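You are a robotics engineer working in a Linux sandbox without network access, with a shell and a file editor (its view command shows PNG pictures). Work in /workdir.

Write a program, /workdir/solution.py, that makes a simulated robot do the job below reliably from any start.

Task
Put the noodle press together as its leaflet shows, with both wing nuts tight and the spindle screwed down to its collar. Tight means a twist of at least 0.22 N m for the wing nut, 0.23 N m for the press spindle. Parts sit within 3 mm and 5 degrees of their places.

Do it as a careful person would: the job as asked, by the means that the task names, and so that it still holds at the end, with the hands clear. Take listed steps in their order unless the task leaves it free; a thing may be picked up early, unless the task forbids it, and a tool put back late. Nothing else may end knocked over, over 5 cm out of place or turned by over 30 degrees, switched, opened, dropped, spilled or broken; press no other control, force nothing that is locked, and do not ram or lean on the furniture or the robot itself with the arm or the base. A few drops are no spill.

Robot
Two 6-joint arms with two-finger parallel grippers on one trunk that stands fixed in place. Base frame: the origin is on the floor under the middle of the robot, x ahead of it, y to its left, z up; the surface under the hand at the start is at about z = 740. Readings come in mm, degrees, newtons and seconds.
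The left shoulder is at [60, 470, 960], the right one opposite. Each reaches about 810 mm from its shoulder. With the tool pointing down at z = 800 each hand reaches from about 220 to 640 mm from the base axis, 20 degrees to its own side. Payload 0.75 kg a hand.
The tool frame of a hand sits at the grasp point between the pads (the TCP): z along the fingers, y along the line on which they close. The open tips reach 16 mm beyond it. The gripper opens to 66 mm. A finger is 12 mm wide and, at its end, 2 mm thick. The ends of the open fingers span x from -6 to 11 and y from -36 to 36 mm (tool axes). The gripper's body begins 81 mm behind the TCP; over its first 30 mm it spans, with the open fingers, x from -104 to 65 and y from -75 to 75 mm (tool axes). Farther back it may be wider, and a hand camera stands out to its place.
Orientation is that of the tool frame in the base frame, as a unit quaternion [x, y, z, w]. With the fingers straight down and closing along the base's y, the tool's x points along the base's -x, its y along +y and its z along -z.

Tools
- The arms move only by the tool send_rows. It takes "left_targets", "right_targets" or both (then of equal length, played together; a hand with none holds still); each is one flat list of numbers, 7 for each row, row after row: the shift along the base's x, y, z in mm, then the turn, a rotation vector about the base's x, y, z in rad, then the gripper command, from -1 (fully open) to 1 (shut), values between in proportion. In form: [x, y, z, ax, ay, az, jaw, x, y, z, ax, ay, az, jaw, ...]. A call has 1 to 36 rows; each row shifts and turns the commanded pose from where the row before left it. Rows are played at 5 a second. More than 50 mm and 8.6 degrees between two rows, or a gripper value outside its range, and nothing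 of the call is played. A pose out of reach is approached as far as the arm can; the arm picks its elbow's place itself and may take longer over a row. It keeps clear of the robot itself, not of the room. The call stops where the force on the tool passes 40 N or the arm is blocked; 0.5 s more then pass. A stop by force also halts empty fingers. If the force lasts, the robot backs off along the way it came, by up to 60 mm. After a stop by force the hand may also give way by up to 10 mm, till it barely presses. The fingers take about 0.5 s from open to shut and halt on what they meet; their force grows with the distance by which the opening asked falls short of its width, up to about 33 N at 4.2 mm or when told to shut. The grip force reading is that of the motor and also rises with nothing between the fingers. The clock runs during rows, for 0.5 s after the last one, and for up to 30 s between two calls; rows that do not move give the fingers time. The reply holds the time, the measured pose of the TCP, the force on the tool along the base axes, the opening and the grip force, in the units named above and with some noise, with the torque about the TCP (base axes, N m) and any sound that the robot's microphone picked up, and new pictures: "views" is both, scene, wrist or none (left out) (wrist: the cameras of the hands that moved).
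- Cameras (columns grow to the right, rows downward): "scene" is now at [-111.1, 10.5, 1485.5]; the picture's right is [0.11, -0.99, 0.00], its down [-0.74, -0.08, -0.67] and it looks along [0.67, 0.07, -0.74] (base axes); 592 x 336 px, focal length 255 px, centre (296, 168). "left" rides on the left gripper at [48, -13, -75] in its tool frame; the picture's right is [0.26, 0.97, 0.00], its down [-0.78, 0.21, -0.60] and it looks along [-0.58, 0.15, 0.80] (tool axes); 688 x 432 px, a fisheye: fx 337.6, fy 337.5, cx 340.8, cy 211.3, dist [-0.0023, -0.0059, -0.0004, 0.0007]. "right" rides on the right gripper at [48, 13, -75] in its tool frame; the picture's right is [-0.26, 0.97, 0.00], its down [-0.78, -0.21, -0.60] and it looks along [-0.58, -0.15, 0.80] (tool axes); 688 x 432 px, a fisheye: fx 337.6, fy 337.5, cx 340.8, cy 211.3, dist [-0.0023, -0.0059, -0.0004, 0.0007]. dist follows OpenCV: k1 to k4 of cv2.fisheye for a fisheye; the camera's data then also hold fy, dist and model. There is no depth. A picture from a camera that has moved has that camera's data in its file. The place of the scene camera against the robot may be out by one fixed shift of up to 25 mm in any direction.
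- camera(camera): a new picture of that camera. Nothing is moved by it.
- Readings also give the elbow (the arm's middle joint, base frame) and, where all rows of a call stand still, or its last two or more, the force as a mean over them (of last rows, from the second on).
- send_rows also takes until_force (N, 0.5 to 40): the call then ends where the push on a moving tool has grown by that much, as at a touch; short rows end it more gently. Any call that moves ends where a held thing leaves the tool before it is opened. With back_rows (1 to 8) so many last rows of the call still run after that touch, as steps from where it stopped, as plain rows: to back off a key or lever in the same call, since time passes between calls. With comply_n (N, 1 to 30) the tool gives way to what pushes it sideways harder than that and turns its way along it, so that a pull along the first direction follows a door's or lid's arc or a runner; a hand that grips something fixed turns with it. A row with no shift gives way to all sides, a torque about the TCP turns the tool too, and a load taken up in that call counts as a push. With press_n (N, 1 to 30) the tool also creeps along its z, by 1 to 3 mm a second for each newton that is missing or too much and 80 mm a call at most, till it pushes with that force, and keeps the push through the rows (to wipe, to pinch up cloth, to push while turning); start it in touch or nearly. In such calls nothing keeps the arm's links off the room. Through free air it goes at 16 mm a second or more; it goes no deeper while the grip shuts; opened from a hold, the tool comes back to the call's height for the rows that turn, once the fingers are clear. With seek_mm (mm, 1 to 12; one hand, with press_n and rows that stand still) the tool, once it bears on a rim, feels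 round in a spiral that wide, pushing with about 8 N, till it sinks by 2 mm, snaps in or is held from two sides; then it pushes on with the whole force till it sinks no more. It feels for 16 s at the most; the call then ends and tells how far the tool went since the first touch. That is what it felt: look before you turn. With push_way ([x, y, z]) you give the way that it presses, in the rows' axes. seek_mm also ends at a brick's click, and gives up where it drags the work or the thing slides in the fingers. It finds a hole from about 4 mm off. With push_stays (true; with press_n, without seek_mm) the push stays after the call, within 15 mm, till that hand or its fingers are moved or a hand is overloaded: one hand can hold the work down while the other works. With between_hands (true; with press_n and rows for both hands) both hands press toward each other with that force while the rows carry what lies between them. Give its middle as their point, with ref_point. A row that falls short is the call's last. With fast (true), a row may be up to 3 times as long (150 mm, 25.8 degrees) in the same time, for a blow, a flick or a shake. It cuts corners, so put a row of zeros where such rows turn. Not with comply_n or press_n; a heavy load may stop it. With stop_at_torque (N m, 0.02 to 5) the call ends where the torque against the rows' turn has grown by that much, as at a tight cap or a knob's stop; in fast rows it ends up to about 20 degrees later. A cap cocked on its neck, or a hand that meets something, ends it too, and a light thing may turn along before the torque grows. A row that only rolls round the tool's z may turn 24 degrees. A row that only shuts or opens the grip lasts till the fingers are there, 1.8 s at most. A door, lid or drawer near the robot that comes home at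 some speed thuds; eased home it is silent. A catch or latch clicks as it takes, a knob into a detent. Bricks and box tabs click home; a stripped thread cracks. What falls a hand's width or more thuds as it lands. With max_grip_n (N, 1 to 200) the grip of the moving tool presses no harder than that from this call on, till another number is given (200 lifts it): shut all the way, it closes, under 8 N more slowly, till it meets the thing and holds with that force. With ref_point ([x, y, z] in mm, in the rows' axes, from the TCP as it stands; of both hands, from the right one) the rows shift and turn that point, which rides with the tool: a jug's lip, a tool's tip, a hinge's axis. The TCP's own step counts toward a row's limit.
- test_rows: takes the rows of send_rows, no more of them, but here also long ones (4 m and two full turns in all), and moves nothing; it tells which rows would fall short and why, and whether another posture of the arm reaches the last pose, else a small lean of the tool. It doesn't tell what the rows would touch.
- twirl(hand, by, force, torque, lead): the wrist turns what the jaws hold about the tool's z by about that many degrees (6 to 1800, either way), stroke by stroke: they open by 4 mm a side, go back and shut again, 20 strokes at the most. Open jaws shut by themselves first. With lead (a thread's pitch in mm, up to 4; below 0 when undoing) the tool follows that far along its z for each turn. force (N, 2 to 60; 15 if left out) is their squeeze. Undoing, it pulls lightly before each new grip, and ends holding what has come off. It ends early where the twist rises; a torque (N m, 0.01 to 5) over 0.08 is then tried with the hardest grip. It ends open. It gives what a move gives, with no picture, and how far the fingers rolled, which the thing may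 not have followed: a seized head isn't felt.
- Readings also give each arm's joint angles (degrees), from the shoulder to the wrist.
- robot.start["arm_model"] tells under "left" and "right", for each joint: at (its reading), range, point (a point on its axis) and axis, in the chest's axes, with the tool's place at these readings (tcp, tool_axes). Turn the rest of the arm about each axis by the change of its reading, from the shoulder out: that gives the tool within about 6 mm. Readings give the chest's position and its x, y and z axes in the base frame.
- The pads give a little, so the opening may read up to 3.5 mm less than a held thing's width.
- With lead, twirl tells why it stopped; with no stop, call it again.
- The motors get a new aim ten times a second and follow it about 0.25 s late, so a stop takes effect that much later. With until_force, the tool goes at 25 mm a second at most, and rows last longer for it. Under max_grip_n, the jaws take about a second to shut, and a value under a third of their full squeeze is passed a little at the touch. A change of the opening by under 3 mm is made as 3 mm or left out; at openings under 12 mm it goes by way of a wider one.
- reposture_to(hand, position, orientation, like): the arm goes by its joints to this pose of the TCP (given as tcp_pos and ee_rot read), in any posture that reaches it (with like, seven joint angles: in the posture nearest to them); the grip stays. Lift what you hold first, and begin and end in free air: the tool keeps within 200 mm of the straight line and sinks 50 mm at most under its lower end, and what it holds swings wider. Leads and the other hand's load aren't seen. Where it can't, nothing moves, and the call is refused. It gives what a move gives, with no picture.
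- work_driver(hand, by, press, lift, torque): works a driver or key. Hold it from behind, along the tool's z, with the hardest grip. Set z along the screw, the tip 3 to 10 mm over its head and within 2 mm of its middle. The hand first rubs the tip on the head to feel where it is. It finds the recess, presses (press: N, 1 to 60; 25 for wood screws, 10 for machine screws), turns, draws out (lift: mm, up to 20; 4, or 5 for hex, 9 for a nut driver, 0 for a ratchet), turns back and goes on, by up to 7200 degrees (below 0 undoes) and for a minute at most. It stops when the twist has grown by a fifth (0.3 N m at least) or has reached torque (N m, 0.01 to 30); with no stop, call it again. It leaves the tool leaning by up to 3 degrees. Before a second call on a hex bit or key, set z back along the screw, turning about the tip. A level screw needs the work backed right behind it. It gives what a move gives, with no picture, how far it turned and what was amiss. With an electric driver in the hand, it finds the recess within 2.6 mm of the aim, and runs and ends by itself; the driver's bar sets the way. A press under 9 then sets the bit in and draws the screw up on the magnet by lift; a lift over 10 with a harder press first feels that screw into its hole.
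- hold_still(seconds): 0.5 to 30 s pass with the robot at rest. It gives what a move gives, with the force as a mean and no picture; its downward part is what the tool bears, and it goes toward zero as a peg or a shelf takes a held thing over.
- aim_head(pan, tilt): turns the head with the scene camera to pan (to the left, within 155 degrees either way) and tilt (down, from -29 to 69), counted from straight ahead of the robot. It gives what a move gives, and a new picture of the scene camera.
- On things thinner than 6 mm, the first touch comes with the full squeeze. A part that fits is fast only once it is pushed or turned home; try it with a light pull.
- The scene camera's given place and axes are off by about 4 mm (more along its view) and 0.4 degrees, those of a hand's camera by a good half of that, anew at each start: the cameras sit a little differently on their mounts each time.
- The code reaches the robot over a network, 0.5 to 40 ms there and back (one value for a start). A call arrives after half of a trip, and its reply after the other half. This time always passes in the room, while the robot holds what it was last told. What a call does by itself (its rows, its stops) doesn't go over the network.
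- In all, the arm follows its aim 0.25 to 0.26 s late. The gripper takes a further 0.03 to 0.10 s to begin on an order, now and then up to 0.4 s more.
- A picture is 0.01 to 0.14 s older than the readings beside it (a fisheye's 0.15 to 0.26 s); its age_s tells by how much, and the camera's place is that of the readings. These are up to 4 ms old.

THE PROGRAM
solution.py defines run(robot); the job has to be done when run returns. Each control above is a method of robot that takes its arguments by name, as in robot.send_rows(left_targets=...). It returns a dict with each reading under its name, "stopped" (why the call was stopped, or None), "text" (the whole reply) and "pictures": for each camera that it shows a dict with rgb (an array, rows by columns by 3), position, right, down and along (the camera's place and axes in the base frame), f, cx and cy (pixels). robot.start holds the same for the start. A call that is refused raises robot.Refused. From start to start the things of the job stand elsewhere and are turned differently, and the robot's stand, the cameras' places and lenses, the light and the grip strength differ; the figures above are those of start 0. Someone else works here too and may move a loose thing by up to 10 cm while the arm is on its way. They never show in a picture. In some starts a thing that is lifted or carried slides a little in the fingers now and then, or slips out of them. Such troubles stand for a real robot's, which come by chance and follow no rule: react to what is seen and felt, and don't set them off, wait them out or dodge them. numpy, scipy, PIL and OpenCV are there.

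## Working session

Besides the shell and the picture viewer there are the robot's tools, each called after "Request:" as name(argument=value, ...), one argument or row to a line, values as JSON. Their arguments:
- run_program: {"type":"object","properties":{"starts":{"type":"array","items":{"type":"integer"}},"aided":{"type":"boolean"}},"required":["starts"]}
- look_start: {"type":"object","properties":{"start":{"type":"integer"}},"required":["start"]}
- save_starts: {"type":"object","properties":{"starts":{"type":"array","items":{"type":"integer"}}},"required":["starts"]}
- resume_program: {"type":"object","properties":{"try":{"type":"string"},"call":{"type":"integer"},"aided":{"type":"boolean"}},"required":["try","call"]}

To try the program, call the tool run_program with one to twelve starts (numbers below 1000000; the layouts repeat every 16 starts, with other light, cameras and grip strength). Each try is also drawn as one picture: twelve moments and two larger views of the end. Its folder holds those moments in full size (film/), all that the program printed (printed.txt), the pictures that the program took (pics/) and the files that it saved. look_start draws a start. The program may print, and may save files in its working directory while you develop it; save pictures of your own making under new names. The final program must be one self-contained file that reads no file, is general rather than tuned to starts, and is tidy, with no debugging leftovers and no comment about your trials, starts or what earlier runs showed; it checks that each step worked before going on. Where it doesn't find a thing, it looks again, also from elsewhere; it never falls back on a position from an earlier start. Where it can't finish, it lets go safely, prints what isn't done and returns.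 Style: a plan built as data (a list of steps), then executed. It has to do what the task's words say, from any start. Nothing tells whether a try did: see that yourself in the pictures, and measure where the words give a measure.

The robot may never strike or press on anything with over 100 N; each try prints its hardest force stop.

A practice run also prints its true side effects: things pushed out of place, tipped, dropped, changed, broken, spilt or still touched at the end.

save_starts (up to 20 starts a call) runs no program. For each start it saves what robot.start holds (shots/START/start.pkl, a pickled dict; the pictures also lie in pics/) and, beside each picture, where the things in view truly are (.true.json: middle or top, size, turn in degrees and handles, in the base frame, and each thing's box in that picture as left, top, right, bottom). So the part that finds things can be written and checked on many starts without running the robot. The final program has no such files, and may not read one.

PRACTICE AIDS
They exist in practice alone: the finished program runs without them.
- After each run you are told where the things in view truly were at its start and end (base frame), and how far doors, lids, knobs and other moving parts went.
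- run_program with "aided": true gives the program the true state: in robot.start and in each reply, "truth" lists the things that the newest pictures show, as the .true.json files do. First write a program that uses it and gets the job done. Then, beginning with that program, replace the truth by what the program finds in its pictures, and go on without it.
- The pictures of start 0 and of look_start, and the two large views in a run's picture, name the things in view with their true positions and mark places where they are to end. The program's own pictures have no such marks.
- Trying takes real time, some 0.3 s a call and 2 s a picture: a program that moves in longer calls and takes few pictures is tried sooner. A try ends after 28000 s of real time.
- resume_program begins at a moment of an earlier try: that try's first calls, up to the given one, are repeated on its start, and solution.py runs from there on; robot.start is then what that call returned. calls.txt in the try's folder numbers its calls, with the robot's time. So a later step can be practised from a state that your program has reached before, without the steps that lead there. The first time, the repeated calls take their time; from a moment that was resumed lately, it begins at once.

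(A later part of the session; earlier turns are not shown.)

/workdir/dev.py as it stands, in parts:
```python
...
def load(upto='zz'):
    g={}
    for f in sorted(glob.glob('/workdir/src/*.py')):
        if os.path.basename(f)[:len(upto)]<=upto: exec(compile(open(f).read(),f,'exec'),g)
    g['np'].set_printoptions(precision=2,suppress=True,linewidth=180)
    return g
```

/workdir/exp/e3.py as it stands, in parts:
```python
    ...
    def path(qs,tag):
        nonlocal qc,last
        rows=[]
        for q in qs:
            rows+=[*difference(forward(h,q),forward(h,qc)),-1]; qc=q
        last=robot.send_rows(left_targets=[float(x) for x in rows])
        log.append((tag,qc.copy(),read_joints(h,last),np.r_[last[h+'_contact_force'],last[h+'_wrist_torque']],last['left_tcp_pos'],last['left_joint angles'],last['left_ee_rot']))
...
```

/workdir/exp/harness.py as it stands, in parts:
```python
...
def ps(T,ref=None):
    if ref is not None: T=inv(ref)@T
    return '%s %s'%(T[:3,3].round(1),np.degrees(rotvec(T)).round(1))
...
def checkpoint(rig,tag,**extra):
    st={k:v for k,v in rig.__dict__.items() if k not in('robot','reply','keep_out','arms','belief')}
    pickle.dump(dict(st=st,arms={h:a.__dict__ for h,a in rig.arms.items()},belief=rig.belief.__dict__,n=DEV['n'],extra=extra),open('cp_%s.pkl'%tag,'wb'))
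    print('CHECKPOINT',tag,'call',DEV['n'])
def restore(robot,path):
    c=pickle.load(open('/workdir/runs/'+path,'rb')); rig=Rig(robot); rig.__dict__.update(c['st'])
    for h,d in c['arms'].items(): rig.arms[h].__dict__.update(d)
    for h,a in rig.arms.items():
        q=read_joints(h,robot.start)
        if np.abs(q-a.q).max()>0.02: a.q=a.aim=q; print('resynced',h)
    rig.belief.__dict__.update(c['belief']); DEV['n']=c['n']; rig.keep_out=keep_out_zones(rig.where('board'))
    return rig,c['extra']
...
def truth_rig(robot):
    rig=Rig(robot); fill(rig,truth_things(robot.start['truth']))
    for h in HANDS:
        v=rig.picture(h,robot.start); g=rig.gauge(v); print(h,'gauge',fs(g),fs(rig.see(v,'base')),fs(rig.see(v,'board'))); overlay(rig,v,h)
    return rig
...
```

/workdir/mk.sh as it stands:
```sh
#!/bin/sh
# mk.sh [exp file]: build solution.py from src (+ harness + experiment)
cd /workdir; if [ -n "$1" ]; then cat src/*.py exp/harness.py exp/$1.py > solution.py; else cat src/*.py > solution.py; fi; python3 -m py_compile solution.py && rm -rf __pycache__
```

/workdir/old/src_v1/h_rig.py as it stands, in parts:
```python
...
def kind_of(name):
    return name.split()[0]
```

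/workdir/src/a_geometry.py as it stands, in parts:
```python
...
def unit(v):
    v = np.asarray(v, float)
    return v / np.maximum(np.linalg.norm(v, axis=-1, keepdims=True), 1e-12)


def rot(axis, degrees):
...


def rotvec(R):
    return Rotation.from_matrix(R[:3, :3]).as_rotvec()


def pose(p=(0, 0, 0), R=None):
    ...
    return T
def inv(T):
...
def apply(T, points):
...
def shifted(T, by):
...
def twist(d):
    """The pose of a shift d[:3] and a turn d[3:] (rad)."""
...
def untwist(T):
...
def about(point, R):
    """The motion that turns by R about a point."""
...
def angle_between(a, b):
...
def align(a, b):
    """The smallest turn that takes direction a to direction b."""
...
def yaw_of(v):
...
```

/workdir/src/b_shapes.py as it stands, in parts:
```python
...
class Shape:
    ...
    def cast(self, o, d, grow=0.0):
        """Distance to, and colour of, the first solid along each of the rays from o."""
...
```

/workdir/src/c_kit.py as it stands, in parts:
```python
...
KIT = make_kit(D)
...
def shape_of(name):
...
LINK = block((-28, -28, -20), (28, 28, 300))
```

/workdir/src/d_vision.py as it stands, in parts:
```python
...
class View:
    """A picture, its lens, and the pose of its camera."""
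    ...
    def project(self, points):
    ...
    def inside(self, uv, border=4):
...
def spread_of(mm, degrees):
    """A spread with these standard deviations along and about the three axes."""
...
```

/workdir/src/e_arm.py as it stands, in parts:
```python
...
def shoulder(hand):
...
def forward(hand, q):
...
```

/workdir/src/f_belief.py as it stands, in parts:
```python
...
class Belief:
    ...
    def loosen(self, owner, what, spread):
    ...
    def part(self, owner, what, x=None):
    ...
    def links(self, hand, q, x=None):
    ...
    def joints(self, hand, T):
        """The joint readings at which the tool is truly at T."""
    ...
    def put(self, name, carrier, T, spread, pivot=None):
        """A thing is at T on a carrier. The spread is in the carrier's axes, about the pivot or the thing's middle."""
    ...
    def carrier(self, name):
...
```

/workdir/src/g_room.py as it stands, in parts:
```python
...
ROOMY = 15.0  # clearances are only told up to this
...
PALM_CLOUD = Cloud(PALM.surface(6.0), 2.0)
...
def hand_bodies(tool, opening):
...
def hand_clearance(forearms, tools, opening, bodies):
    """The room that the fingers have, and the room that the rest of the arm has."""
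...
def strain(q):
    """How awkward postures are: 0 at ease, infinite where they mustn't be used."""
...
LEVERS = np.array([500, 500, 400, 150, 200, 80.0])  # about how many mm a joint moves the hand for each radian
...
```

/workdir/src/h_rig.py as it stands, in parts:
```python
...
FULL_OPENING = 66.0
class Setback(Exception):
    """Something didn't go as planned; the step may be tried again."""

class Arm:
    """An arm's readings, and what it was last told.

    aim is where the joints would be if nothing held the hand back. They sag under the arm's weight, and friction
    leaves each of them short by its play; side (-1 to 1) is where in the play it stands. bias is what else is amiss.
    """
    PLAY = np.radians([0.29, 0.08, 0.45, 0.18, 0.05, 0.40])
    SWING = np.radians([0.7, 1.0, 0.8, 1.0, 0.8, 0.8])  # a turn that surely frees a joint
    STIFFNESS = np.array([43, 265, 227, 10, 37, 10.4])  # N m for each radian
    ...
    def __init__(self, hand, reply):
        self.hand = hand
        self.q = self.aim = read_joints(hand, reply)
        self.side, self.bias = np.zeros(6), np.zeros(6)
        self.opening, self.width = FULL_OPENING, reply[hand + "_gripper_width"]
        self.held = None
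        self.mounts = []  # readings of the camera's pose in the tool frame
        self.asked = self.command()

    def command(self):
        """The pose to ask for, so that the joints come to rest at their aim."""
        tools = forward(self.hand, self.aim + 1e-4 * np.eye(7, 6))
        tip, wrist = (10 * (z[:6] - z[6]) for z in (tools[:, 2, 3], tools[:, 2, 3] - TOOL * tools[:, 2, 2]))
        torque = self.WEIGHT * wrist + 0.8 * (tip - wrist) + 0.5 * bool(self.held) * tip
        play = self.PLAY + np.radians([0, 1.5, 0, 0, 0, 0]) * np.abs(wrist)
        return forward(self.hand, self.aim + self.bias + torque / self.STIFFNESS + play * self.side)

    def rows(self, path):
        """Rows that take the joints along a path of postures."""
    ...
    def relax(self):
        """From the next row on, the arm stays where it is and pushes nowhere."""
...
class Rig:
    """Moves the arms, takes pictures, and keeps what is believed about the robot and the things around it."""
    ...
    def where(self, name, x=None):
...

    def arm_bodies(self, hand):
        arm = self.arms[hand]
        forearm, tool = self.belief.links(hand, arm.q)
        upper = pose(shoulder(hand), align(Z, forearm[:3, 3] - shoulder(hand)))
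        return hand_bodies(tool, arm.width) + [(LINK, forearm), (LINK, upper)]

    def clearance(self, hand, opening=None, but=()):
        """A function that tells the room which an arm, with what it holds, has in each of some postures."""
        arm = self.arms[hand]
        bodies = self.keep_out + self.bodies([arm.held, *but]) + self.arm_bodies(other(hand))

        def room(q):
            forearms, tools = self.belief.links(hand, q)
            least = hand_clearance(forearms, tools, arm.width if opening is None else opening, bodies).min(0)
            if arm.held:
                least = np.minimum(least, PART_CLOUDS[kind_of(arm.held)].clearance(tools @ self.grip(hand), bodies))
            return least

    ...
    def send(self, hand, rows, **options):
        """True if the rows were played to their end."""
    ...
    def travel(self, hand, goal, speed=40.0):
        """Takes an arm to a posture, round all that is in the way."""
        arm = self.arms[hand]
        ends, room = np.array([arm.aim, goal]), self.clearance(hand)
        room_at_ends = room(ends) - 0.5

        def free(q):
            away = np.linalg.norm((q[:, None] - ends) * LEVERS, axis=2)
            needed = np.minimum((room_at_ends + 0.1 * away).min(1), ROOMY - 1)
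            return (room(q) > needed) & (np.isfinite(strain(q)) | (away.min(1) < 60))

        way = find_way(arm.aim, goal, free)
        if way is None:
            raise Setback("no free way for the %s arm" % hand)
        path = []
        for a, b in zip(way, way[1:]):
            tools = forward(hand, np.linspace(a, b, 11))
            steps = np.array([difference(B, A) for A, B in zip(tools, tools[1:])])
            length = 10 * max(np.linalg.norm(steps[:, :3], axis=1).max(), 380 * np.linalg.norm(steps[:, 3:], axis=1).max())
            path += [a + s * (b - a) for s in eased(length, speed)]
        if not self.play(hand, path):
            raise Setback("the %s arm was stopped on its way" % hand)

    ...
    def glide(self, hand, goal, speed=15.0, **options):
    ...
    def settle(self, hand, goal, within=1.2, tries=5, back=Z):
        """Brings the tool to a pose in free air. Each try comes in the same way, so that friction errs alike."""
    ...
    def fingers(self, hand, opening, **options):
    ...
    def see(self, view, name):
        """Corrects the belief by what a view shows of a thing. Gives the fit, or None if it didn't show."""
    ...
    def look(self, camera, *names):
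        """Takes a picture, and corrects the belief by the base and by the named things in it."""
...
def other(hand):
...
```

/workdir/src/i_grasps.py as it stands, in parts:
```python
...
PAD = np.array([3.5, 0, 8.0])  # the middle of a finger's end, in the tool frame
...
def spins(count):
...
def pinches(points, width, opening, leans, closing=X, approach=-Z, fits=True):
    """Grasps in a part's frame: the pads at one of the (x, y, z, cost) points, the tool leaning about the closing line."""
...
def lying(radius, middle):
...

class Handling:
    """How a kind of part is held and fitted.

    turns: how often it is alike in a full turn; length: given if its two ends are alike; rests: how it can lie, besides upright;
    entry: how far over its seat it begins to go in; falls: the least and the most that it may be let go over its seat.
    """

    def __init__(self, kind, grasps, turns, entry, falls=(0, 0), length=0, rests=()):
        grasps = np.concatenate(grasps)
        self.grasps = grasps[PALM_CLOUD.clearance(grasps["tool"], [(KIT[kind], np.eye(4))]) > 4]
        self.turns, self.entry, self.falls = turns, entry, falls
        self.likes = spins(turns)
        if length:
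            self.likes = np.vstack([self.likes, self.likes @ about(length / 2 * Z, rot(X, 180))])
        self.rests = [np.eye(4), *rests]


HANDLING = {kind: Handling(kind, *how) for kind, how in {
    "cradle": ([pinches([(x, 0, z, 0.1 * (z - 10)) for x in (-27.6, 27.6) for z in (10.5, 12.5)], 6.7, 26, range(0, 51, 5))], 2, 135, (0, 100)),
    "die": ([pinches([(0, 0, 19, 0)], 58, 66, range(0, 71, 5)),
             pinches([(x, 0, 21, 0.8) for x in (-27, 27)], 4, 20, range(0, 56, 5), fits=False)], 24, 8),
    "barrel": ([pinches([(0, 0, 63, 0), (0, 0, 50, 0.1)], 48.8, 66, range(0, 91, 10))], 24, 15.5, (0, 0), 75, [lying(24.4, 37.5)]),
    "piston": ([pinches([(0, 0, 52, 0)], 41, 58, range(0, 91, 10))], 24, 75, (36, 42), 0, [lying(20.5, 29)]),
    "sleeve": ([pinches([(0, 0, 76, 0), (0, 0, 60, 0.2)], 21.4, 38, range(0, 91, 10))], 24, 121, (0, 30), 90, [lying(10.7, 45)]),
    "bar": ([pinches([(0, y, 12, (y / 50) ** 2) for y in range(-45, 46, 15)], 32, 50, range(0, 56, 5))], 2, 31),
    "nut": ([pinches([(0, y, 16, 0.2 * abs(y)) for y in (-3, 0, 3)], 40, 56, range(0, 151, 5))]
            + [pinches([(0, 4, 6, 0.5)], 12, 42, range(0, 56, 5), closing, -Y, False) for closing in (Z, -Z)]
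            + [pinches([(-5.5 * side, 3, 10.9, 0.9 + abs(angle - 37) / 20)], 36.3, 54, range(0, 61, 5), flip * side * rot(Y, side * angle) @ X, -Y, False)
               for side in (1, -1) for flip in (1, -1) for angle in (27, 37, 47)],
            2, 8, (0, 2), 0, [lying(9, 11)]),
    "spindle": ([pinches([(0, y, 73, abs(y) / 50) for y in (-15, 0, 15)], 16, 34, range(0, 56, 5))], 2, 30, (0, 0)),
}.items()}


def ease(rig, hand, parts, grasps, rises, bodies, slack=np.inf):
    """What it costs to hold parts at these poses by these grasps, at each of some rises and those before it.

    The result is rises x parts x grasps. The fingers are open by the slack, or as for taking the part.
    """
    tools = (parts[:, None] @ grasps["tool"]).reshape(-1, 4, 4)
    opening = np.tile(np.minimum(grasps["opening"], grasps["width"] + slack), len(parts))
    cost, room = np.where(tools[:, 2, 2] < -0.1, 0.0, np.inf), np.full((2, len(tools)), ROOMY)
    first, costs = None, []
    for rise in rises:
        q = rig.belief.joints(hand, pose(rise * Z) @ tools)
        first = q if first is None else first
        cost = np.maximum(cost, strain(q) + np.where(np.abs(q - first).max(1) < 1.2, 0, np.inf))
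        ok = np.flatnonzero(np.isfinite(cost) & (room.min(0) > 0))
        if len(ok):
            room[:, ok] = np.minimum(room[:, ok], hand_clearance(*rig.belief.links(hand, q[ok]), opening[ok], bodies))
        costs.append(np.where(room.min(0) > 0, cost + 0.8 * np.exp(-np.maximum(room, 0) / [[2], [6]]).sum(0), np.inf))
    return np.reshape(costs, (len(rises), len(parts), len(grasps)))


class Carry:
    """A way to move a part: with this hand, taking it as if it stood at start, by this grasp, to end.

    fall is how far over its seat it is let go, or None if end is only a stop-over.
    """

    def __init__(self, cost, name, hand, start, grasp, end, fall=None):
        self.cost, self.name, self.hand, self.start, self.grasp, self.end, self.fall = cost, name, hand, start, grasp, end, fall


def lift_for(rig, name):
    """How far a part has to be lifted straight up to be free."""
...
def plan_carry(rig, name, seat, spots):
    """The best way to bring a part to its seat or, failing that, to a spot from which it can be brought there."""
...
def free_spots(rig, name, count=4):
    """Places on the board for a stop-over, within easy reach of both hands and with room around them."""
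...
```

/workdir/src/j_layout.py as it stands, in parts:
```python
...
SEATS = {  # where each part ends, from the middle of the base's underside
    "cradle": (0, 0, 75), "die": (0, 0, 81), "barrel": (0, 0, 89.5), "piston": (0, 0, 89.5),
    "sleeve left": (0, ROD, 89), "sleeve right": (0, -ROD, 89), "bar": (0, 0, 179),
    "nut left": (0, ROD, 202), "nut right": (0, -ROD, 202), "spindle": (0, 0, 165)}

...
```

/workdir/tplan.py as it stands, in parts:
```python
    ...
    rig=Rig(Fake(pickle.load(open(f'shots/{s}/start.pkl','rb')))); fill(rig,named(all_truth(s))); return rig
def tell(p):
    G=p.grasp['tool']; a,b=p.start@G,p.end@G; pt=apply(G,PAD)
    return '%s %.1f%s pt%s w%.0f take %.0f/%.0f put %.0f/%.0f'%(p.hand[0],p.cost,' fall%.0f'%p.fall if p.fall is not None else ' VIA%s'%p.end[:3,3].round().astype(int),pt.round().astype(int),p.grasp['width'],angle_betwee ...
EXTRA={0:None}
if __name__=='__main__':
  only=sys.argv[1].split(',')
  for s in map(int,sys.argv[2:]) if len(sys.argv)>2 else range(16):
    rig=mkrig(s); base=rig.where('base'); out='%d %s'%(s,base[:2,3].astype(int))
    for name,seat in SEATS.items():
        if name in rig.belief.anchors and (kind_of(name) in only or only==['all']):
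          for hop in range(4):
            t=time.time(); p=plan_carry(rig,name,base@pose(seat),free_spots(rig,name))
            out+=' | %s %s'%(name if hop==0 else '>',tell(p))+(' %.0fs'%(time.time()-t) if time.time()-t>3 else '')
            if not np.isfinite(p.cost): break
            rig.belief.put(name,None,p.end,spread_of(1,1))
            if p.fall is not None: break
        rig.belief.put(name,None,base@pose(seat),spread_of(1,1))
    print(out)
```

```bash
cd /workdir && cat > src/k_steps.py <<'E'


# ------------------------------------------------------- looking with a hand
def rest_posture(hand):
    return np.radians([-10 if hand == "left" else 10, -25, 115, 0, 80, 0])


def park(rig, hand):
    if np.linalg.norm((rig.arms[hand].q - rest_posture(hand)) * LEVERS) > 60:
        rig.travel(hand, rest_posture(hand))


def go(rig, hand, tool, onward=(), speed=40.0):
    """Takes a hand to a pose. First the other arm makes way, if it is near that pose or the onward ones."""
    postures = rig.belief.joints(hand, np.array([tool, *onward]))
    if rig.clearance(hand, bodies=rig.arm_bodies(other(hand), 25))(postures).min() < ROOMY:
        park(rig, other(hand))
    try:
        rig.travel(hand, postures[0], speed)
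    except Blocked:
        park(rig, other(hand))
        rig.travel(hand, postures[0], speed)


def vantage(rig, hand, point, elevation, distance, across=None, but=()):
    """A posture in which a hand's camera has a free view of a point, and of as much of the base as it can.

    If it can be, the view is across a given direction.
    """
    arm = rig.arms[hand]
    grid = np.meshgrid(np.arange(0, 360, 20), np.minimum(elevation + np.array([-10, 0, 12, 25]), 88),
                       distance * np.array([1, 1.25, 1.6, 2.1]), [18, 36, 54], np.arange(0, 360, 30))
    azimuth, up, far, aim, roll = (g.ravel() for g in grid)
    R = Rotation.from_euler("ZYZ", np.c_[azimuth, -90 - up, roll], degrees=True).as_matrix()
    eyes = point - far[:, None] * R[:, :, 2]
    tools = np.tile(np.eye(4), (len(R), 1, 1))
    tools[:, :3, :3] = R @ turns(1, np.radians(aim))
    tools[:, :3, 3] = eyes - tools[:, :3, :3] @ arm.mounts[0][:3, 3]
    q = rig.belief.joints(hand, tools)
    cost = strain(q) + 2 * np.log(far / distance) + ((up - elevation) / 25) ** 2 + np.linalg.norm((q - arm.q) * LEVERS, axis=1) / 1500
    if across is not None:
        cost += 2.5 * (unit(R[:, :2, 2]) @ unit(across[:2])) ** 2
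    order = np.argsort(cost)[:min(1500, np.isfinite(cost).sum())]
    order = order[rig.clearance(hand, FULL_OPENING)(q[order]) > ROOMY - 1]
    if not len(order):
        raise Setback("no place to look from")
    for shape, T in rig.arm_bodies(other(hand)) + rig.keep_out + rig.bodies(but=["base", "board", *but]):
        for offset in 8 * np.vstack([np.eye(3)[:2], -np.eye(3)[:2]]):
            depth = shape.cast(apply(inv(T), point + offset), unit(eyes[order] - point) @ T[:3, :3], 2.0)[0]
            cost[order] += 0.6 * (depth < far[order])
    marks = apply(rig.where("base"), [(x, y, 18) for x in (-60, 60) for y in (-105, 0, 105)] + [(0, y, z) for y in (-70, 70) for z in (70, 200)])
    marks = np.vstack([point + 15 * np.vstack([np.eye(3), -np.eye(3)]), marks])
    shown = arm.sees(np.einsum("nkj,nji->nki", marks - tools[order, None, :3, 3], tools[order, :3, :3]))
    cost[order] -= 0.3 * shown[:, :6].sum(1) + 0.12 * shown[:, 6:].sum(1)
    return q[order[cost[order].argmin()]]


def look_from(rig, hand, posture, *names):
    rig.arms[hand].opening = FULL_OPENING
    rig.travel(hand, posture)
    return rig.look(hand, *names)


# ---------------------------------------------------- taking and setting down
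class Lost(Setback):
    """A part isn't where it was believed to be."""


def resting_spread(name, mm, degrees):
    """How far off a part that rests on the bench may be."""
    return spread_of((mm, mm, 0.4), (0.4, 0.4, degrees))


def refind(rig, hand, name):
    if not rig.look(hand, "board", name).found[name]:
        raise Lost("the %s is not where it was" % name)


def headroom(name, part, tool):
    """How far a tool has to rise for its fingertips to be over the part."""
    return apply(part, shape_of(name).corners)[:, 2].max() - apply(tool, PAD)[2] + 15


def take(rig, plan):
    name, hand, arm = plan.name, plan.hand, rig.arms[plan.hand]
    held = inv(rig.where(name)) @ plan.start @ plan.grasp["tool"]

    def target(rise):
        return shifted(rig.where(name) @ held, rise * Z)

    above, lift = headroom(name, rig.where(name), target(0)), lift_for(rig, name)
    arm.opening = plan.grasp["opening"]
    go(rig, hand, target(above + 30), [target(0)])
    rig.belief.loosen(name, "pose", resting_spread(name, 3, 6))
    refind(rig, hand, name)
    rig.glide(hand, target(above + 2))
    refind(rig, hand, name)
    rig.settle(hand, target(above - 3), 1.5, 4)
    rig.glide(hand, target(1), 6.0, touching=True)
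    if np.linalg.norm(rig.tool(hand)[:3, 3] - target(0)[:3, 3]) > 2:
        rig.glide(hand, target(8), 6.0)
        rig.settle(hand, target(0.5), 1.0, 2)
    rig.fingers(hand, 0)
    if not -5 < arm.width - plan.grasp["width"] < 5 or arm.width < 1:
        rig.fingers(hand, plan.grasp["opening"])
        rig.glide(hand, target(above + 30))
        raise Lost("the fingers missed the " + name)
    grip = inv(rig.tool(hand)) @ rig.where(name) @ held @ inv(plan.grasp["tool"])
    off = untwist(pose(-PAD) @ grip @ plan.grasp["tool"] @ pose(PAD)) * [1, 0, 1, 0, 1, 0]
    arm.held, arm.held_width = name, arm.width
    rig.belief.put(name, hand, pose(PAD) @ twist(off) @ pose(-PAD) @ inv(plan.grasp["tool"]), spread_of((1.5, 0.4, 1.5), (2, 4, 2)), PAD)
    arm.relax()
    rig.glide(hand, shifted(rig.tool(hand), (lift + 5) * Z), 10.0)


def check_grip(rig, hand, *names):
    """Looks at the part in a hand, which may have slid in the fingers."""
    arm = rig.arms[hand]
    name = arm.held
    rig.belief.loosen(name, "pose", spread_of((1, 0.1, 1), (0.5, 2, 0.5)))
    view = rig.look(hand, name, *names)
    if arm.width > max(arm.held_width - 8, 1):
        if view.found[name]:
            return
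        rig.belief.loosen(name, "pose", spread_of((6, 1, 6), (4, 14, 4)))
        if rig.see(view, name):
            return
    raise Lost("the %s has slipped" % name)


def let_go(rig, plan, carrier, T, spread):
    """Opens the fingers and lifts them off the part, which is then believed to be at T on the carrier."""
    hand, arm = plan.hand, rig.arms[plan.hand]
    above = headroom(plan.name, rig.where(plan.name), rig.tool(hand))
    rig.fingers(hand, min(plan.grasp["width"] + 12, plan.grasp["opening"]))
    arm.held = None
    rig.belief.put(plan.name, carrier, T, spread)
    arm.relax()
    rig.glide(hand, shifted(rig.tool(hand), (max(above, plan.retreat) + 10) * Z), 10.0)


def set_down(rig, plan):
    """Puts the held part down at its stop-over."""
    name, hand = plan.name, plan.hand
    tool = plan.end @ plan.grasp["tool"]
    go(rig, hand, shifted(tool, 40 * Z), [tool], 30.0)
    check_grip(rig, hand, "board")
    level = plan.end @ inv(rig.grip(hand))
    if np.isfinite(strain(rig.belief.joints(hand, level))) and angle_between(level[:3, 2], tool[:3, 2]) < 10:
        tool = level
    tool = shifted(tool, (rig.where("board")[2, 3] - lowest(name, tool @ rig.grip(hand))) * Z)
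    rig.glide(hand, shifted(tool, 8 * Z), 10.0)
    rig.glide(hand, shifted(tool, -3 * Z), 3.0, touching=True)
    let_go(rig, plan, None, plan.end, resting_spread(name, 4, 8))


def lowest(name, T):
    return apply(T, shape_of(name).corners)[:, 2].min()


# -------------------------------------------------------------------- fitting
SUPPORTS = {"die": "cradle", "barrel": "die", "piston": "barrel", "spindle": "bar"}


class Fitting:
    """Brings a held part to its seat."""

    def __init__(self, rig, plan):
        self.rig, self.plan, self.name, self.hand = rig, plan, plan.name, plan.hand
        self.how = HANDLING[kind_of(plan.name)]
        self.support = SUPPORTS.get(kind_of(plan.name), "base")
        self.end = inv(rig.where("base")) @ plan.end
        self.onlooker = other(plan.hand)

    def seat(self, x=None):
        """The seat, centred on what bears the part."""
        base = self.rig.where("base", x)
        off = apply(inv(base) @ self.rig.where(self.support, x), shape_of(self.support).centre) * [1, 1, 0]
        return base @ shifted(self.end, off)

    def target(self, rise):
        return shifted(self.seat(), rise * Z) @ inv(self.rig.grip(self.hand))

    def offset(self, x=None):
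        return inv(self.seat(x)) @ self.rig.where(self.name, x)

    def rise(self):
        return self.offset()[2, 3]

    def seen(self):
        return [self.name] + [self.support] * (self.support != "base")

    def doubt(self):
        """How unsure it is how the part lies over its seat: in mm, and in which direction."""
        covariance = self.rig.belief.doubt(self.offset)
        sizes, axes = np.linalg.eigh(covariance[:2, :2] + np.diag([covariance[5, 5] * self.how.span ** 2, 0]))
        return np.sqrt(sizes[1]), self.rig.where(self.name)[:3, :2] @ axes[:, 1]

    def survey(self, least, most):
        """Has the other hand look at part and seat, each time across the direction that is least sure."""
        for count in range(most):
            size, direction = self.doubt()
            if count >= least and size < 0.5:
                break
            point = self.seat()[:3, 3] + (self.how.entry + 6) * Z
            posture = vantage(self.rig, self.onlooker, point, self.how.elevation, 130 + self.how.span / 2, direction, self.seen())
            look_from(self.rig, self.onlooker, posture, *self.seen())

    def line_up(self):
        for _ in range(3):
            self.rig.settle(self.hand, self.target(self.how.entry + 5), 0.8, 4)
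            self.rig.look(self.onlooker, *self.seen())
            off = self.offset()
            if np.hypot(*off[:2, 3]) + abs(rotvec(off)[2]) * self.how.span < 1.1:
                break

    def enter(self, feeling):
        """Tries to start the part into its seat, straight or by feeling round for it. True if it went in."""
        rig, hand = self.rig, self.hand
        if feeling:
            rig.send(hand, rig.arms[hand].rows([rig.arms[hand].aim] * 2), press_n=2, seek_mm=4, push_way=[0, 0, -1])
        else:
            rig.glide(hand, self.target(self.how.entry - 10), 3.0, touching=True)
        return self.rise() < self.how.entry - 4.5

    def lower(self):
        """Slides the part down to where it is let go."""
        rig, hand, jams = self.rig, self.hand, 0
        goal = self.plan.fall - 3 * (self.plan.fall == 0)
        while self.rise() > self.plan.fall + 2.5 and jams < 3:
            rise = max(self.rise() - 30, goal)
            rig.glide(hand, self.target(rise), 8.0, touching=True)
            if self.rise() > rise + 8:
                jams += 1
                rig.glide(hand, self.target(min(self.rise() + 3, self.how.entry - 4)), 8.0, touching=True)
            elif rise == goal:
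                break

    def run(self):
        rig, hand, hover = self.rig, self.hand, self.how.entry + 18
        go(rig, hand, self.target(hover), [self.target(self.plan.fall)], 30.0)
        check_grip(rig, hand, *self.seen()[1:])
        for attempt in range(5):
            self.survey(1, 3)
            self.line_up()
            if self.enter(feeling=attempt % 2 == 1):
                break
            rig.glide(hand, self.target(hover), 8.0)
            self.jolted()
            check_grip(rig, hand, *self.seen()[1:])
        else:
            raise Setback("the %s won't go in" % self.name)
        self.lower()
        self.jolted()
        let_go(rig, self.plan, "base", inv(rig.where("base")) @ self.seat(), self.how.play)

    def jolted(self):
        """The press stands loose, so a push may have shifted it."""
        self.rig.belief.loosen("base", "pose", spread_of((0.7, 0.7, 0), (0, 0, 0.3)))
E
python3 - <<'E'
s=open('/workdir/src/h_rig.py').read()
s=s.replace('''class Arm:''','''class Blocked(Setback):
    """There is no free way."""


class Arm:''').replace('raise Setback("no free way','raise Blocked("no free way')
s=s.replace('''        self.held = None
''','''        self.held, self.held_width = None, 0.0
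        self.lens = View(reply["pictures"][hand])
        self.lens.pose = inv(forward(hand, self.q)) @ self.lens.pose
''').replace('''        self.mounts = []  # readings''','''        self.mounts = [self.lens.pose]  # readings''')
s=s.replace('''    def command(self):''','''    def sees(self, points):
        """Which points (in the tool frame) the camera has in view, past the open fingers."""
        flat, eye = points.reshape(-1, 3), self.lens.pose[:3, 3]
        free = np.isinf(self.lens.cast([(*body, 2.0) for body in hand_bodies(np.eye(4), FULL_OPENING)[1:]], unit(flat - eye))[0])
        return (free & self.lens.inside(self.lens.project(flat), 15)).reshape(points.shape[:-1])

    def command(self):''')
a=s.index('    def arm_bodies('); b=s.index('        def room(q)')
s=s[:a]+'''    def arm_bodies(self, hand):
        arm = self.arms[hand]
        forearm, tool = self.belief.links(hand, arm.q)
        upper = pose(shoulder(hand), align(Z, forearm[:3, 3] - shoulder(hand)))
        return hand_bodies(tool, arm.width) + [(LINK, forearm), (LINK, upper)]

    def clearance(self, hand, opening=None, bodies=None):
        """A function that tells the room which an arm, with what it holds, has in each of some postures."""
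        arm = self.arms[hand]
        bodies = bodies or self.keep_out + self.bodies([arm.held]) + self.arm_bodies(other(hand))

'''+s[b:]
s=s.replace("hand_clearance(forearms, tools, arm.width if opening is None else opening, bodies)","hand_clearance(forearms, tools, opening or (arm.width if arm.held else max(arm.opening, 1)), bodies)")
open('/workdir/src/h_rig.py','w').write(s)
s=open('/workdir/src/k_steps.py').read()
s=s.replace("rig.arm_bodies(other(hand), 25))(postures).min() < ROOMY:","rig.arm_bodies(other(hand)))(postures).min() < ROOMY:")
open('/workdir/src/k_steps.py','w').write(s)
s=open('/workdir/src/i_grasps.py').read()
a=s.index('class Handling'); b=s.index('def ease(')
s=s[:a]+'''class Handling:
    """How a kind of part is held and fitted.

    turns: how often it is alike in a full turn; length: given if its two ends are alike; rests: how it can lie, besides upright;
    entry: how far over its seat it begins to go in; falls: the least and the most that it may be let go over its seat;
    span: how far its holes are from its middle; elevation: from how high its going in is best seen; slack: its play in its seat.
    """

    def __init__(self, kind, grasps, turns, entry, elevation, slack, falls=(0, 0), span=0, length=0, rests=()):
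        grasps = np.concatenate(grasps)
        self.grasps = grasps[PALM_CLOUD.clearance(grasps["tool"], [(KIT[kind], np.eye(4))]) > 4]
        self.turns, self.entry, self.elevation, self.falls, self.span = turns, entry, elevation, falls, span
        self.play = spread_of((slack, slack, 0.5), (0.3, 0.3, 0.3))
        self.likes = spins(turns)
        if length:
            self.likes = np.vstack([self.likes, self.likes @ about(length / 2 * Z, rot(X, 180))])
        self.rests = [np.eye(4), *rests]


def nut_grasps():
    """By the wings' tips; or, only to move it, by the hub's faces or from a corner of the hub to a corner of a wing."""
    return ([pinches([(0, y, 16, 0.2 * abs(y)) for y in (-3, 0, 3)], 40, 56, range(0, 151, 5))]
            + [pinches([(0, 4, 6, 0.5)], 12, 42, range(0, 56, 5), closing, -Y, False) for closing in (Z, -Z)]
            + [pinches([(-5.5 * side, 3, 10.9, 0.9 + abs(angle - 37) / 20)], 36.3, 54, range(0, 61, 5),
                       flip * rot(Y, side * angle) @ X, -Y, False) for side in (1, -1) for flip in (1, -1) for angle in (27, 37, 47)])


HANDLING = {kind: Handling(kind, **how) for kind, how in {
    "cradle": dict(grasps=[pinches([(x, 0, z, 0.1 * (z - 10)) for x in (-27.6, 27.6) for z in (10.5, 12.5)], 6.7, 26, range(0, 51, 5))],
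                   turns=2, entry=135, elevation=10, slack=0.3, falls=(0, 100), span=70),
    "die": dict(grasps=[pinches([(0, 0, 19, 0)], 58, 66, range(0, 71, 5)),
                        pinches([(x, 0, 21, 0.8) for x in (-27, 27)], 4, 20, range(0, 56, 5), fits=False)],
                turns=24, entry=8, elevation=22, slack=0.4),
    "barrel": dict(grasps=[pinches([(0, 0, 63, 0), (0, 0, 50, 0.1)], 48.8, 66, range(0, 91, 10))],
                   turns=24, entry=15.5, elevation=20, slack=1.0, length=75, rests=[lying(24.4, 37.5)]),
    "piston": dict(grasps=[pinches([(0, 0, 52, 0)], 41, 58, range(0, 91, 10))],
                   turns=24, entry=75, elevation=18, slack=0.6, falls=(36, 42), rests=[lying(20.5, 29)]),
    "sleeve": dict(grasps=[pinches([(0, 0, 76, 0), (0, 0, 60, 0.2)], 21.4, 38, range(0, 91, 10))],
                   turns=24, entry=121, elevation=10, slack=0.6, falls=(0, 30), length=90, rests=[lying(10.7, 45)]),
    "bar": dict(grasps=[pinches([(0, y, 12, (y / 50) ** 2) for y in range(-45, 46, 15)], 32, 50, range(0, 56, 5))],
                turns=2, entry=31, elevation=10, slack=0.3, span=70),
    "nut": dict(grasps=nut_grasps(), turns=2, entry=8, elevation=12, slack=0.3, falls=(0, 2), rests=[lying(9, 11)]),
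    "spindle": dict(grasps=[pinches([(0, y, 73, abs(y) / 50) for y in (-15, 0, 15)], 16, 34, range(0, 56, 5))],
                    turns=2, entry=8, elevation=25, slack=0.3),
}.items()}


'''+s[b:]
s=s.replace('''    fall is how far over its seat it is let go, or None if end is only a stop-over.
''','''    fall is how far over its seat it is let go, or None if end is only a stop-over; retreat is how far the hand then rises.
''').replace('''self.end, self.fall = cost, name, hand, start, grasp, end, fall
''','''self.end, self.fall = cost, name, hand, start, grasp, end, fall
        self.retreat = 30 if fall is None else max(HANDLING[kind_of(name)].entry - fall, 25)
''')
open('/workdir/src/i_grasps.py','w').write(s)
s=open('/workdir/src/j_layout.py').read()
s=s.replace('(0, 0, 165)','(0, 0, 187)')
open('/workdir/src/j_layout.py','w').write(s)
s=open('/workdir/exp/harness.py').read()
s=s.replace("arms={h:a.__dict__ for h,a in rig.arms.items()}","arms={h:{k:v for k,v in a.__dict__.items() if k!='lens'} for h,a in rig.arms.items()}")
s=s.replace("rig=Rig(robot); rig.__dict__.update(c['st'])","now=robot.start; robot.start=pickle.load(open('/workdir/shots/%d/start.pkl'%(int(path.split('start')[1].split('/')[0])%16),'rb')); rig=Rig(robot); robot.start=rig.reply=now; rig.__dict__.update(c['st'])")
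s+='''def tell(p):
    G=p.grasp['tool']; a,b=p.start@G,p.end@G; pt=apply(G,PAD)
    return '%s %s %.1f%s pt%s w%.0f take %.0f/%.0f put %.0f/%.0f'%(p.name,p.hand[0],p.cost,' fall%.0f'%p.fall if p.fall is not None else ' VIA%s'%p.end[:3,3].round().astype(int),pt.round().astype(int),p.grasp['width'],angle_between(a[:3,2],-Z),yaw_of(-a[:3,2]),angle_between(b[:3,2],-Z),yaw_of(-b[:3,2]))
def trace(cls,name,after):
    f=getattr(cls,name)
    def g(self,*a,**k):
        r=f(self,*a,**k); print('   ',name,after(self,r,*a,**k)); return r
    setattr(cls,name,g)
trace(Fitting,'enter',lambda s,r,feeling:'%s feel=%s off %s'%(r,feeling,ps(s.offset())))
trace(Fitting,'lower',lambda s,r:ps(s.offset()))
trace(Fitting,'line_up',lambda s,r:'%s doubt %.2f'%(ps(s.offset()),s.doubt()[0]))
def short(s):
    print(s); SHORT.append(s)
SHORT=[]
def assemble(rig,names):
    for name in names:
        for hop in range(3):
            t=time.time(); c0=rig.reply['clock']; plan=plan_carry(rig,name,rig.where('base')@pose(SEATS[name]),free_spots(rig,name)); print('PLAN',tell(plan),'%.0fs'%(time.time()-t))
            take(rig,plan); print('    width',rig.arms[plan.hand].width)
            if plan.fall is None: set_down(rig,plan); rig.look(plan.hand,'board',name); continue
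            Fitting(rig,plan).run(); v=rig.look(plan.hand,name); print('DONE',name,'%.0f s sim %.0f real'%(rig.reply['clock']-c0,time.time()-t)); break
        checkpoint(rig,name.replace(' ','_'))
'''
open('/workdir/exp/harness.py','w').write(s)
E
cat > exp/e18.py <<'E'
def main(robot):
    rig=truth_rig(robot); assemble(rig,['cradle','die','barrel','piston'])
E
./mk.sh e18
```

```text
(no output)
```

Request:
run_program(
  starts=[4],
  aided=true,
)

```text
start 4: the program ran to its end; ended at 295 s after 98 calls; force stops 0; side effects: none; picture: runs/026_start4/film.png
truly, at the start (base frame, mm): cradle plate middle [276.0, 380.0, 759.0], turned -109.0 degrees; noodle die middle [281.0, 26.0, 764.0], turned -25.0 degrees; press barrel middle [433.0, 449.0, 777.0], turned -57.0 degrees; piston middle [524.0, 381.0, 781.0], turned 132.0 degrees; spacer sleeve middle [477.0, -157.0, 807.0], turned -90.0 degrees; spacer sleeve middle [477.0, -207.0, 807.0], turned -90.0 degrees; cross bar middle [476.0, 264.0, 760.0], turned 158.0 degrees; wing nut middle [389.0, -183.0, 761.0], turned 15.0 degrees; wing nut middle [258.0, -283.0, 761.0], turned -121.0 degrees; press spindle middle [477.0, -265.0, 803.0], turned 0.0 degrees; press base middle [407.0, 40.0, 857.0], turned -90.0 degrees; noodle press board middle [407.0, 40.0, 746.0], turned -90.0 degrees; drying stand middle [477.0, -215.0, 775.0], turned -90.0 degrees; staff t-shirt middle [574.0, 572.0, 784.0], its own corners (two of the hem, then the upper outer ends) [[480.0, 564.0, 744.0], [585.0, 591.0, 742.0], [494.0, 443.0, 752.0], [504.0, 632.0, 741.0]], the middle of its top edge [685.0, 540.0, 745.0], 12% lying open; noodle press leaflet middle [709.0, 22.0, 873.0], turned -95.0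 degrees
truly, at the end (base frame, mm): cradle plate middle [407.0, 40.0, 834.0], turned 90.0 degrees; noodle die middle [408.0, 39.0, 845.0], turned -121.0 degrees; press barrel middle [409.0, 39.0, 881.0], turned 135.0 degrees; piston middle [717.0, 341.0, 761.0], turned 14.0 degrees; spacer sleeve middle [477.0, -157.0, 807.0], turned -90.0 degrees; spacer sleeve middle [477.0, -207.0, 807.0], turned -90.0 degrees; cross bar middle [476.0, 263.0, 760.0], turned 158.0 degrees; wing nut middle [392.0, -182.0, 760.0], turned 16.0 degrees; wing nut middle [260.0, -281.0, 760.0], turned -121.0 degrees; press spindle middle [477.0, -265.0, 803.0], turned 0.0 degrees; staff t-shirt middle [574.0, 572.0, 784.0], its own corners (two of the hem, then the upper outer ends) [[480.0, 564.0, 744.0], [585.0, 591.0, 742.0], [494.0, 443.0, 752.0], [504.0, 632.0, 741.0]], the middle of its top edge [685.0, 540.0, 745.0], 12% lying open; press base middle [407.0, 40.0, 857.0], turned -90.0 degrees; noodle press board middle [407.0, 40.0, 746.0], turned -90.0 degrees; noodle press leaflet middle [709.0, 22.0, 873.0], turned -95.0 degrees; drying stand middle [477.0, -215.0, 775.0], turned -90.0 degrees
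0.4 | barrel 0.65/242 z1.1 mid [433.  449.9 777.4] T[433 449 777] y-57 t0
    settle 0.8|5 1.2|0
    width 48.1
 #76 look left | base 0.63/110 z1.4 | barrel 0.43/166 z0.4 mid [404.3  41.4 914.9] T[405  41 915] y135 t1 | die 0.67/158 z0.2 mid [407.6  39.1 845. ] T[408  39 845] y-121 t0
 #80 look right | base 0.67/177 z1.1 | barrel 0.67/91 z1.6 mid [404.5  41.1 915. ] T[404  41 915] y135 t1 | die 0.54/121 z1.9 mid [407.7  39.1 844.6] T[408  39 845] y-121 t0
    settle 3.3|15 0.8|-1
 #82 look right | base 0.68/180 z0.3 | barrel 0.66/95 z0.6 mid [407.3  38.8 898.1] T[407  39 898] y135 t0 | die 0.57/106 z0.7 mid [407.7  39.1 844.5] T[408  39 845] y-121 t0
    line_up [ 0.1  0.4 19.1] [-0.1  0.1 -0.3] doubt 0.55
    enter True feel=False off [ 0.1 -0.6  4.5] [-0.1 -0.4 -0.1]
    lower [-1.  -0.4  1.4] [ 0.3 -0.2  0.2]
 #87 look left | base 0.66/171 z1.2 | barrel 0.43/130 z1.4 mid [408.6  39.3 878.9] T[409  39 881] y135 t0
DONE barrel 76 s sim 87 real
CHECKPOINT barrel call 87
PLAN piston l 0.3 fall42 pt[ 0  0 52] w41 take 10/-168 put 10/90 0s
 #90 look left | base 0.00/0 z0.0 NO | board 0.85/91 z0.4 | piston 0.76/104 z0.8 mid [524.4 381.7 780.9] T[524 381 781] y132 t0
 #92 look left | base 0.00/0 z0.0 NO | board 0.84/76 z0.4 | piston 0.76/128 z0.9 mid [524.3 381.7 780.8] T[524 381 781] y132 t0
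    settle 1.5|5 0.5|1
    width 39.7
 #98 send_rows STOPPED stopped in row 9 (left hand): the held thing left the tool; the commanded pose is now the measured one []
Traceback (most recent call last):
  File "solution.py", line 1748, in run
    try: main(robot)
         ~~~~^^^^^^^
  File "solution.py", line 1774, in main
    rig=truth_rig(robot); assemble(rig,['cradle','die','barrel','piston'])
                          ~~~~~~~~^^^^^^^^^^^^^^^^^^^^^^^^^^^^^^^^^^^^^^^^
  File "solution.py", line 1771, in assemble
    Fitting(rig,plan).run(); v=rig.look(plan.hand,name); print('DONE',name,'%.0f s sim %.0f real'%(rig.reply['clock']-c0,time.time()-t)); break
    ~~~~~~~~~~~~~~~~~~~~~^^
  File "solution.py", line 1644, in run
    go(rig, hand, self.target(hover), [self.target(self.plan.fall)], 30.0)
    ~~^^^^^^^^^^^^^^^^^^^^^^^^^^^^^^^^^^^^^^^^^^^^^^^^^^^^^^^^^^^^^^^^^^^^
  File "solution.py", line 1422, in go
    rig.travel(hand, postures[0], speed)
    ~~~~~~~~~~^^^^^^^^^^^^^^^^^^^^^^^^^^
  File "solution.py", line 1113, in travel
    raise Setback("the %s arm was stopped on its way" % hand)
<run_path>.Setback: the left arm was stopped on its way

real time 347 s, calls 98
```

```bash
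cd /workdir && cut -c1-190 runs/026_start4/printed.txt | head -52; python3 - <<'E'
import pickle
L=pickle.load(open('/workdir/runs/026_start4/log.pkl','rb'))
for n,name,a,r in L[-5:]: print(n,r['clock'],r['left_tcp_pos'],r['left_gripper_width'],r['left_grasp_force'],[(t['centre'],t['tilt']) for t in r.get('truth',[]) if t['name']=='piston'])
print(L[-1][3]['text'])
E
```

```text
left gauge 0.84/146 z2.4 0.56/110 z2.6 0.67/31 z0.3
right gauge 0.74/133 z0.9 0.63/201 z1.7 0.70/47 z0.9
PLAN cradle l 1.1 fall0 pt[28  0 12] w7 take 10/-109 put 10/90 0s
 #2 look left | base 0.00/0 z0.0 NO | board 0.76/36 z1.6 | cradle 0.74/326 z0.2 mid [275.8 380.1 759. ] T[276 380 759] y-109 t0
 #4 look left | base 0.00/0 z0.0 NO | board 0.60/20 z0.7 NO | cradle 0.66/338 z1.6 mid [275.7 380.3 759. ] T[276 380 759] y-109 t0
    settle 1.5|6 0.9|-0
    width 6.2
 #13 look left | base 0.75/34 z1.2 | cradle 0.62/195 z0.8 mid [406.9  41.7 991.6] T[408  44 992] y89 t2
 #16 look right | base 0.63/94 z1.1 | cradle 0.69/167 z3.6 mid [407.   43.9 991.9] T[408  43 992] y89 t2
 #20 look right | base 0.55/284 z0.9 | cradle 0.65/109 z1.2 mid [407.4  43.6 991.9] T[408  43 992] y89 t2
 #22 look right | base 0.56/196 z0.6 | cradle 0.69/122 z1.5 mid [407.6  43.8 991.7] T[408  43 992] y89 t2
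    settle 4.8|18 0.8|-1 0.3|-0 0.6|0
 #26 look right | base 0.55/165 z0.9 | cradle 0.70/237 z0.9 mid [407.2  40.6 973.7] T[407  40 975] y90 t1
    line_up [ -0.2  -0.6 139.7] [ 0.1 -0.1 -0.2] doubt 0.71
    enter True feel=False off [ -0.7   0.9 127.2] [ 0.2 -0.1  0.3]
    lower [ -1.1   0.1 123.2] [1.  0.4 0.2]
 #36 look left | base 0.35/53 z0.8 | cradle 0.09/28 z1.9 NO mid [407.   39.9 834. ] T[408  40 944] y90 t6
DONE cradle 105 s sim 127 real
CHECKPOINT cradle call 36
PLAN die l 0.5 fall0 pt[ 0  0 19] w58 take 0/-180 put 0/174 1s
 #39 look left | base 0.71/66 z1.3 | board 0.66/22 z0.4 NO | die 0.41/131 z3.1 mid [280.4  24.7 763.4] T[281  26 764] y-25 t0
 #41 look left | base 0.78/48 z0.6 | board 0.58/17 z0.7 NO | die 0.49/229 z1.9 mid [280.2  24.1 763.2] T[281  26 764] y-25 t0
    settle 2.2|7 1.3|-0
    settle 4.0|9 3.1|-1 0.5|-1
    width 57.0
 #53 look left | base 0.82/74 z1.1 | die 0.44/212 z1.9 mid [407.4  41.4 872.2] T[407  41 872] y-122 t1 | cradle 0.83/170 z3.1 mid [407.2  39.9 833.9] T[407  40 834] y90 t0
 #56 look right | base 0.65/190 z0.9 | die 0.47/63 z1.0 mid [407.5  41.4 872. ] T[407  41 872] y-122 t1 | cradle 0.68/290 z2.1 mid [407.4  40.  833.3] T[407  40 834] y90 t0
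    settle 1.8|14 1.5|1 0.7|-1
 #59 look right | base 0.63/184 z0.5 | die 0.48/59 z0.6 mid [407.   39.9 857.1] T[407  40 857] y-121 t1 | cradle 0.66/224 z0.5 mid [407.4  40.  833.2] T[407  40 834] y90 t0
    line_up [ 0.7 -0.1 12.1] [-0.1 -0.2 -0.1] doubt 0.52
    enter True feel=False off [-0.5 -0.4  0.5] [-0.2 -0.1 -0.1]
    lower [-0.5 -0.4  0.5] [-0.2 -0.1 -0.1]
 #63 look left | base 0.67/75 z0.9 | die 0.46/202 z1.1 mid [407.5  39.3 845. ] T[408  39 845] y-121 t0
DONE die 81 s sim 99 real
CHECKPOINT die call 63
PLAN barrel l 0.1 fall0 pt[ 0  0 63] w49 take 10/-132 put 10/60 0s
 #67 look left | base 0.60/16 z0.3 NO | board 0.80/48 z0.7 | barrel 0.66/208 z0.6 mid [433.  450.1 777.5] T[433 449 777] y-57 t0
 #69 look left | base 0.55/12 z0.2 NO | board 0.72/36 z0.4 | barrel 0.65/242 z1.1 mid [433.  449.9 777.4] T[433 449 777] y-57 t0
    settle 0.8|5 1.2|0
    width 48.1
 #76 look left | base 0.63/110 z1.4 | barrel 0.43/166 z0.4 mid [404.3  41.4 914.9] T[405  41 915] y135 t1 | die 0.67/158 z0.2 mid [407.6  39.1 845. ] T[408  39 845] y-121 t0
 #80 look right | base 0.67/177 z1.1 | barrel 0.67/91 z1.6 mid [404.5  41.1 915. ] T[404  41 915] y135 t1 | die 0.54/121 z1.9 mid [407.7  39.1 844.6] T[408  39 845] y-121 t0
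    settle 3.3|15 0.8|-1
 #82 look right | base 0.68/180 z0.3 | barrel 0.66/95 z0.6 mid [407.3  38.8 898.1] T[407  39 898] y135 t0 | die 0.57/106 z0.7 mid [407.7  39.1 844.5] T[408  39 845] y-121 t0
    line_up [ 0.1  0.4 19.1] [-0.1  0.1 -0.3] doubt 0.55
    enter True feel=False off [ 0.1 -0.6  4.5] [-0.1 -0.4 -0.1]
    lower [-1.  -0.4  1.4] [ 0.3 -0.2  0.2]
 #87 look left | base 0.66/171 z1.2 | barrel 0.43/130 z1.4 mid [408.6  39.3 878.9] T[409  39 881] y135 t0
DONE barrel 76 s sim 87 real
CHECKPOINT barrel call 87
PLAN piston l 0.3 fall42 pt[ 0  0 52] w41 take 10/-168 put 10/90 0s
 #90 look left | base 0.00/0 z0.0 NO | board 0.85/91 z0.4 | piston 0.76/104 z0.8 mid [524.4 381.7 780.9] T[524 381 781] y132 t0
94 282.3 [520.0, 375.8, 811.0] 58.1 0.1 [([524.0, 381.0, 781.0], 0)]
95 283.6 [520.8, 375.4, 811.5] 39.7 32.5 [([524.0, 381.0, 781.0], 0)]
96 285.3 [522.6, 375.3, 841.7] 39.7 33.1 [([526.0, 380.0, 811.0], 1)]
97 292.3 [522.7, 375.2, 842.1] 39.7 33.4 [([526.0, 380.0, 812.0], 1)]
98 295.1 [520.5, 311.0, 878.9] 0.0 23.7 [([716.0, 341.0, 760.0], 90)]
clock: 295.1
left_tcp_pos: [520.5, 311.0, 878.9]
left_ee_rot: [0.921, 0.378, 0.089, 0.046]
left_contact_force: [-3.6, 0.8, -1.2]
left_wrist_torque: [0.03, -0.07, 0.02]
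left_gripper_width: 0.0
left_grasp_force: 23.7
left_joint angles: [20.3, 24.8, 0.0, 91.5, -3.8, 52.7, -113.1]
left_elbow: [228.9, 407.9, 1206.8]
right_tcp_pos: [315.4, -425.7, 1057.4]
right_ee_rot: [-0.087, 0.992, -0.001, 0.088]
right_contact_force: [0.3, -0.3, 0.6]
right_wrist_torque: [-0.02, 0.02, 0.04]
right_gripper_width: 65.9
right_grasp_force: 0.0
right_joint angles: [10.6, -25.5, 0.0, 116.0, -1.1, 79.5, 0.7]
right_elbow: [-14.0, -484.0, 1256.0]
left joints allow a turn about the tool's z of: [60.0, -280.0]
chest position: [0.0, -0.1, 959.9]
chest axes: [[1.0, 0.0, 0.0], [0.0, 1.0, 0.0], [0.0, 0.0, 1.0]]
head pan, tilt: [15.4, 47.5]
stopped in row 9 (left hand): the held thing left the tool; the commanded pose is now the measured one
```

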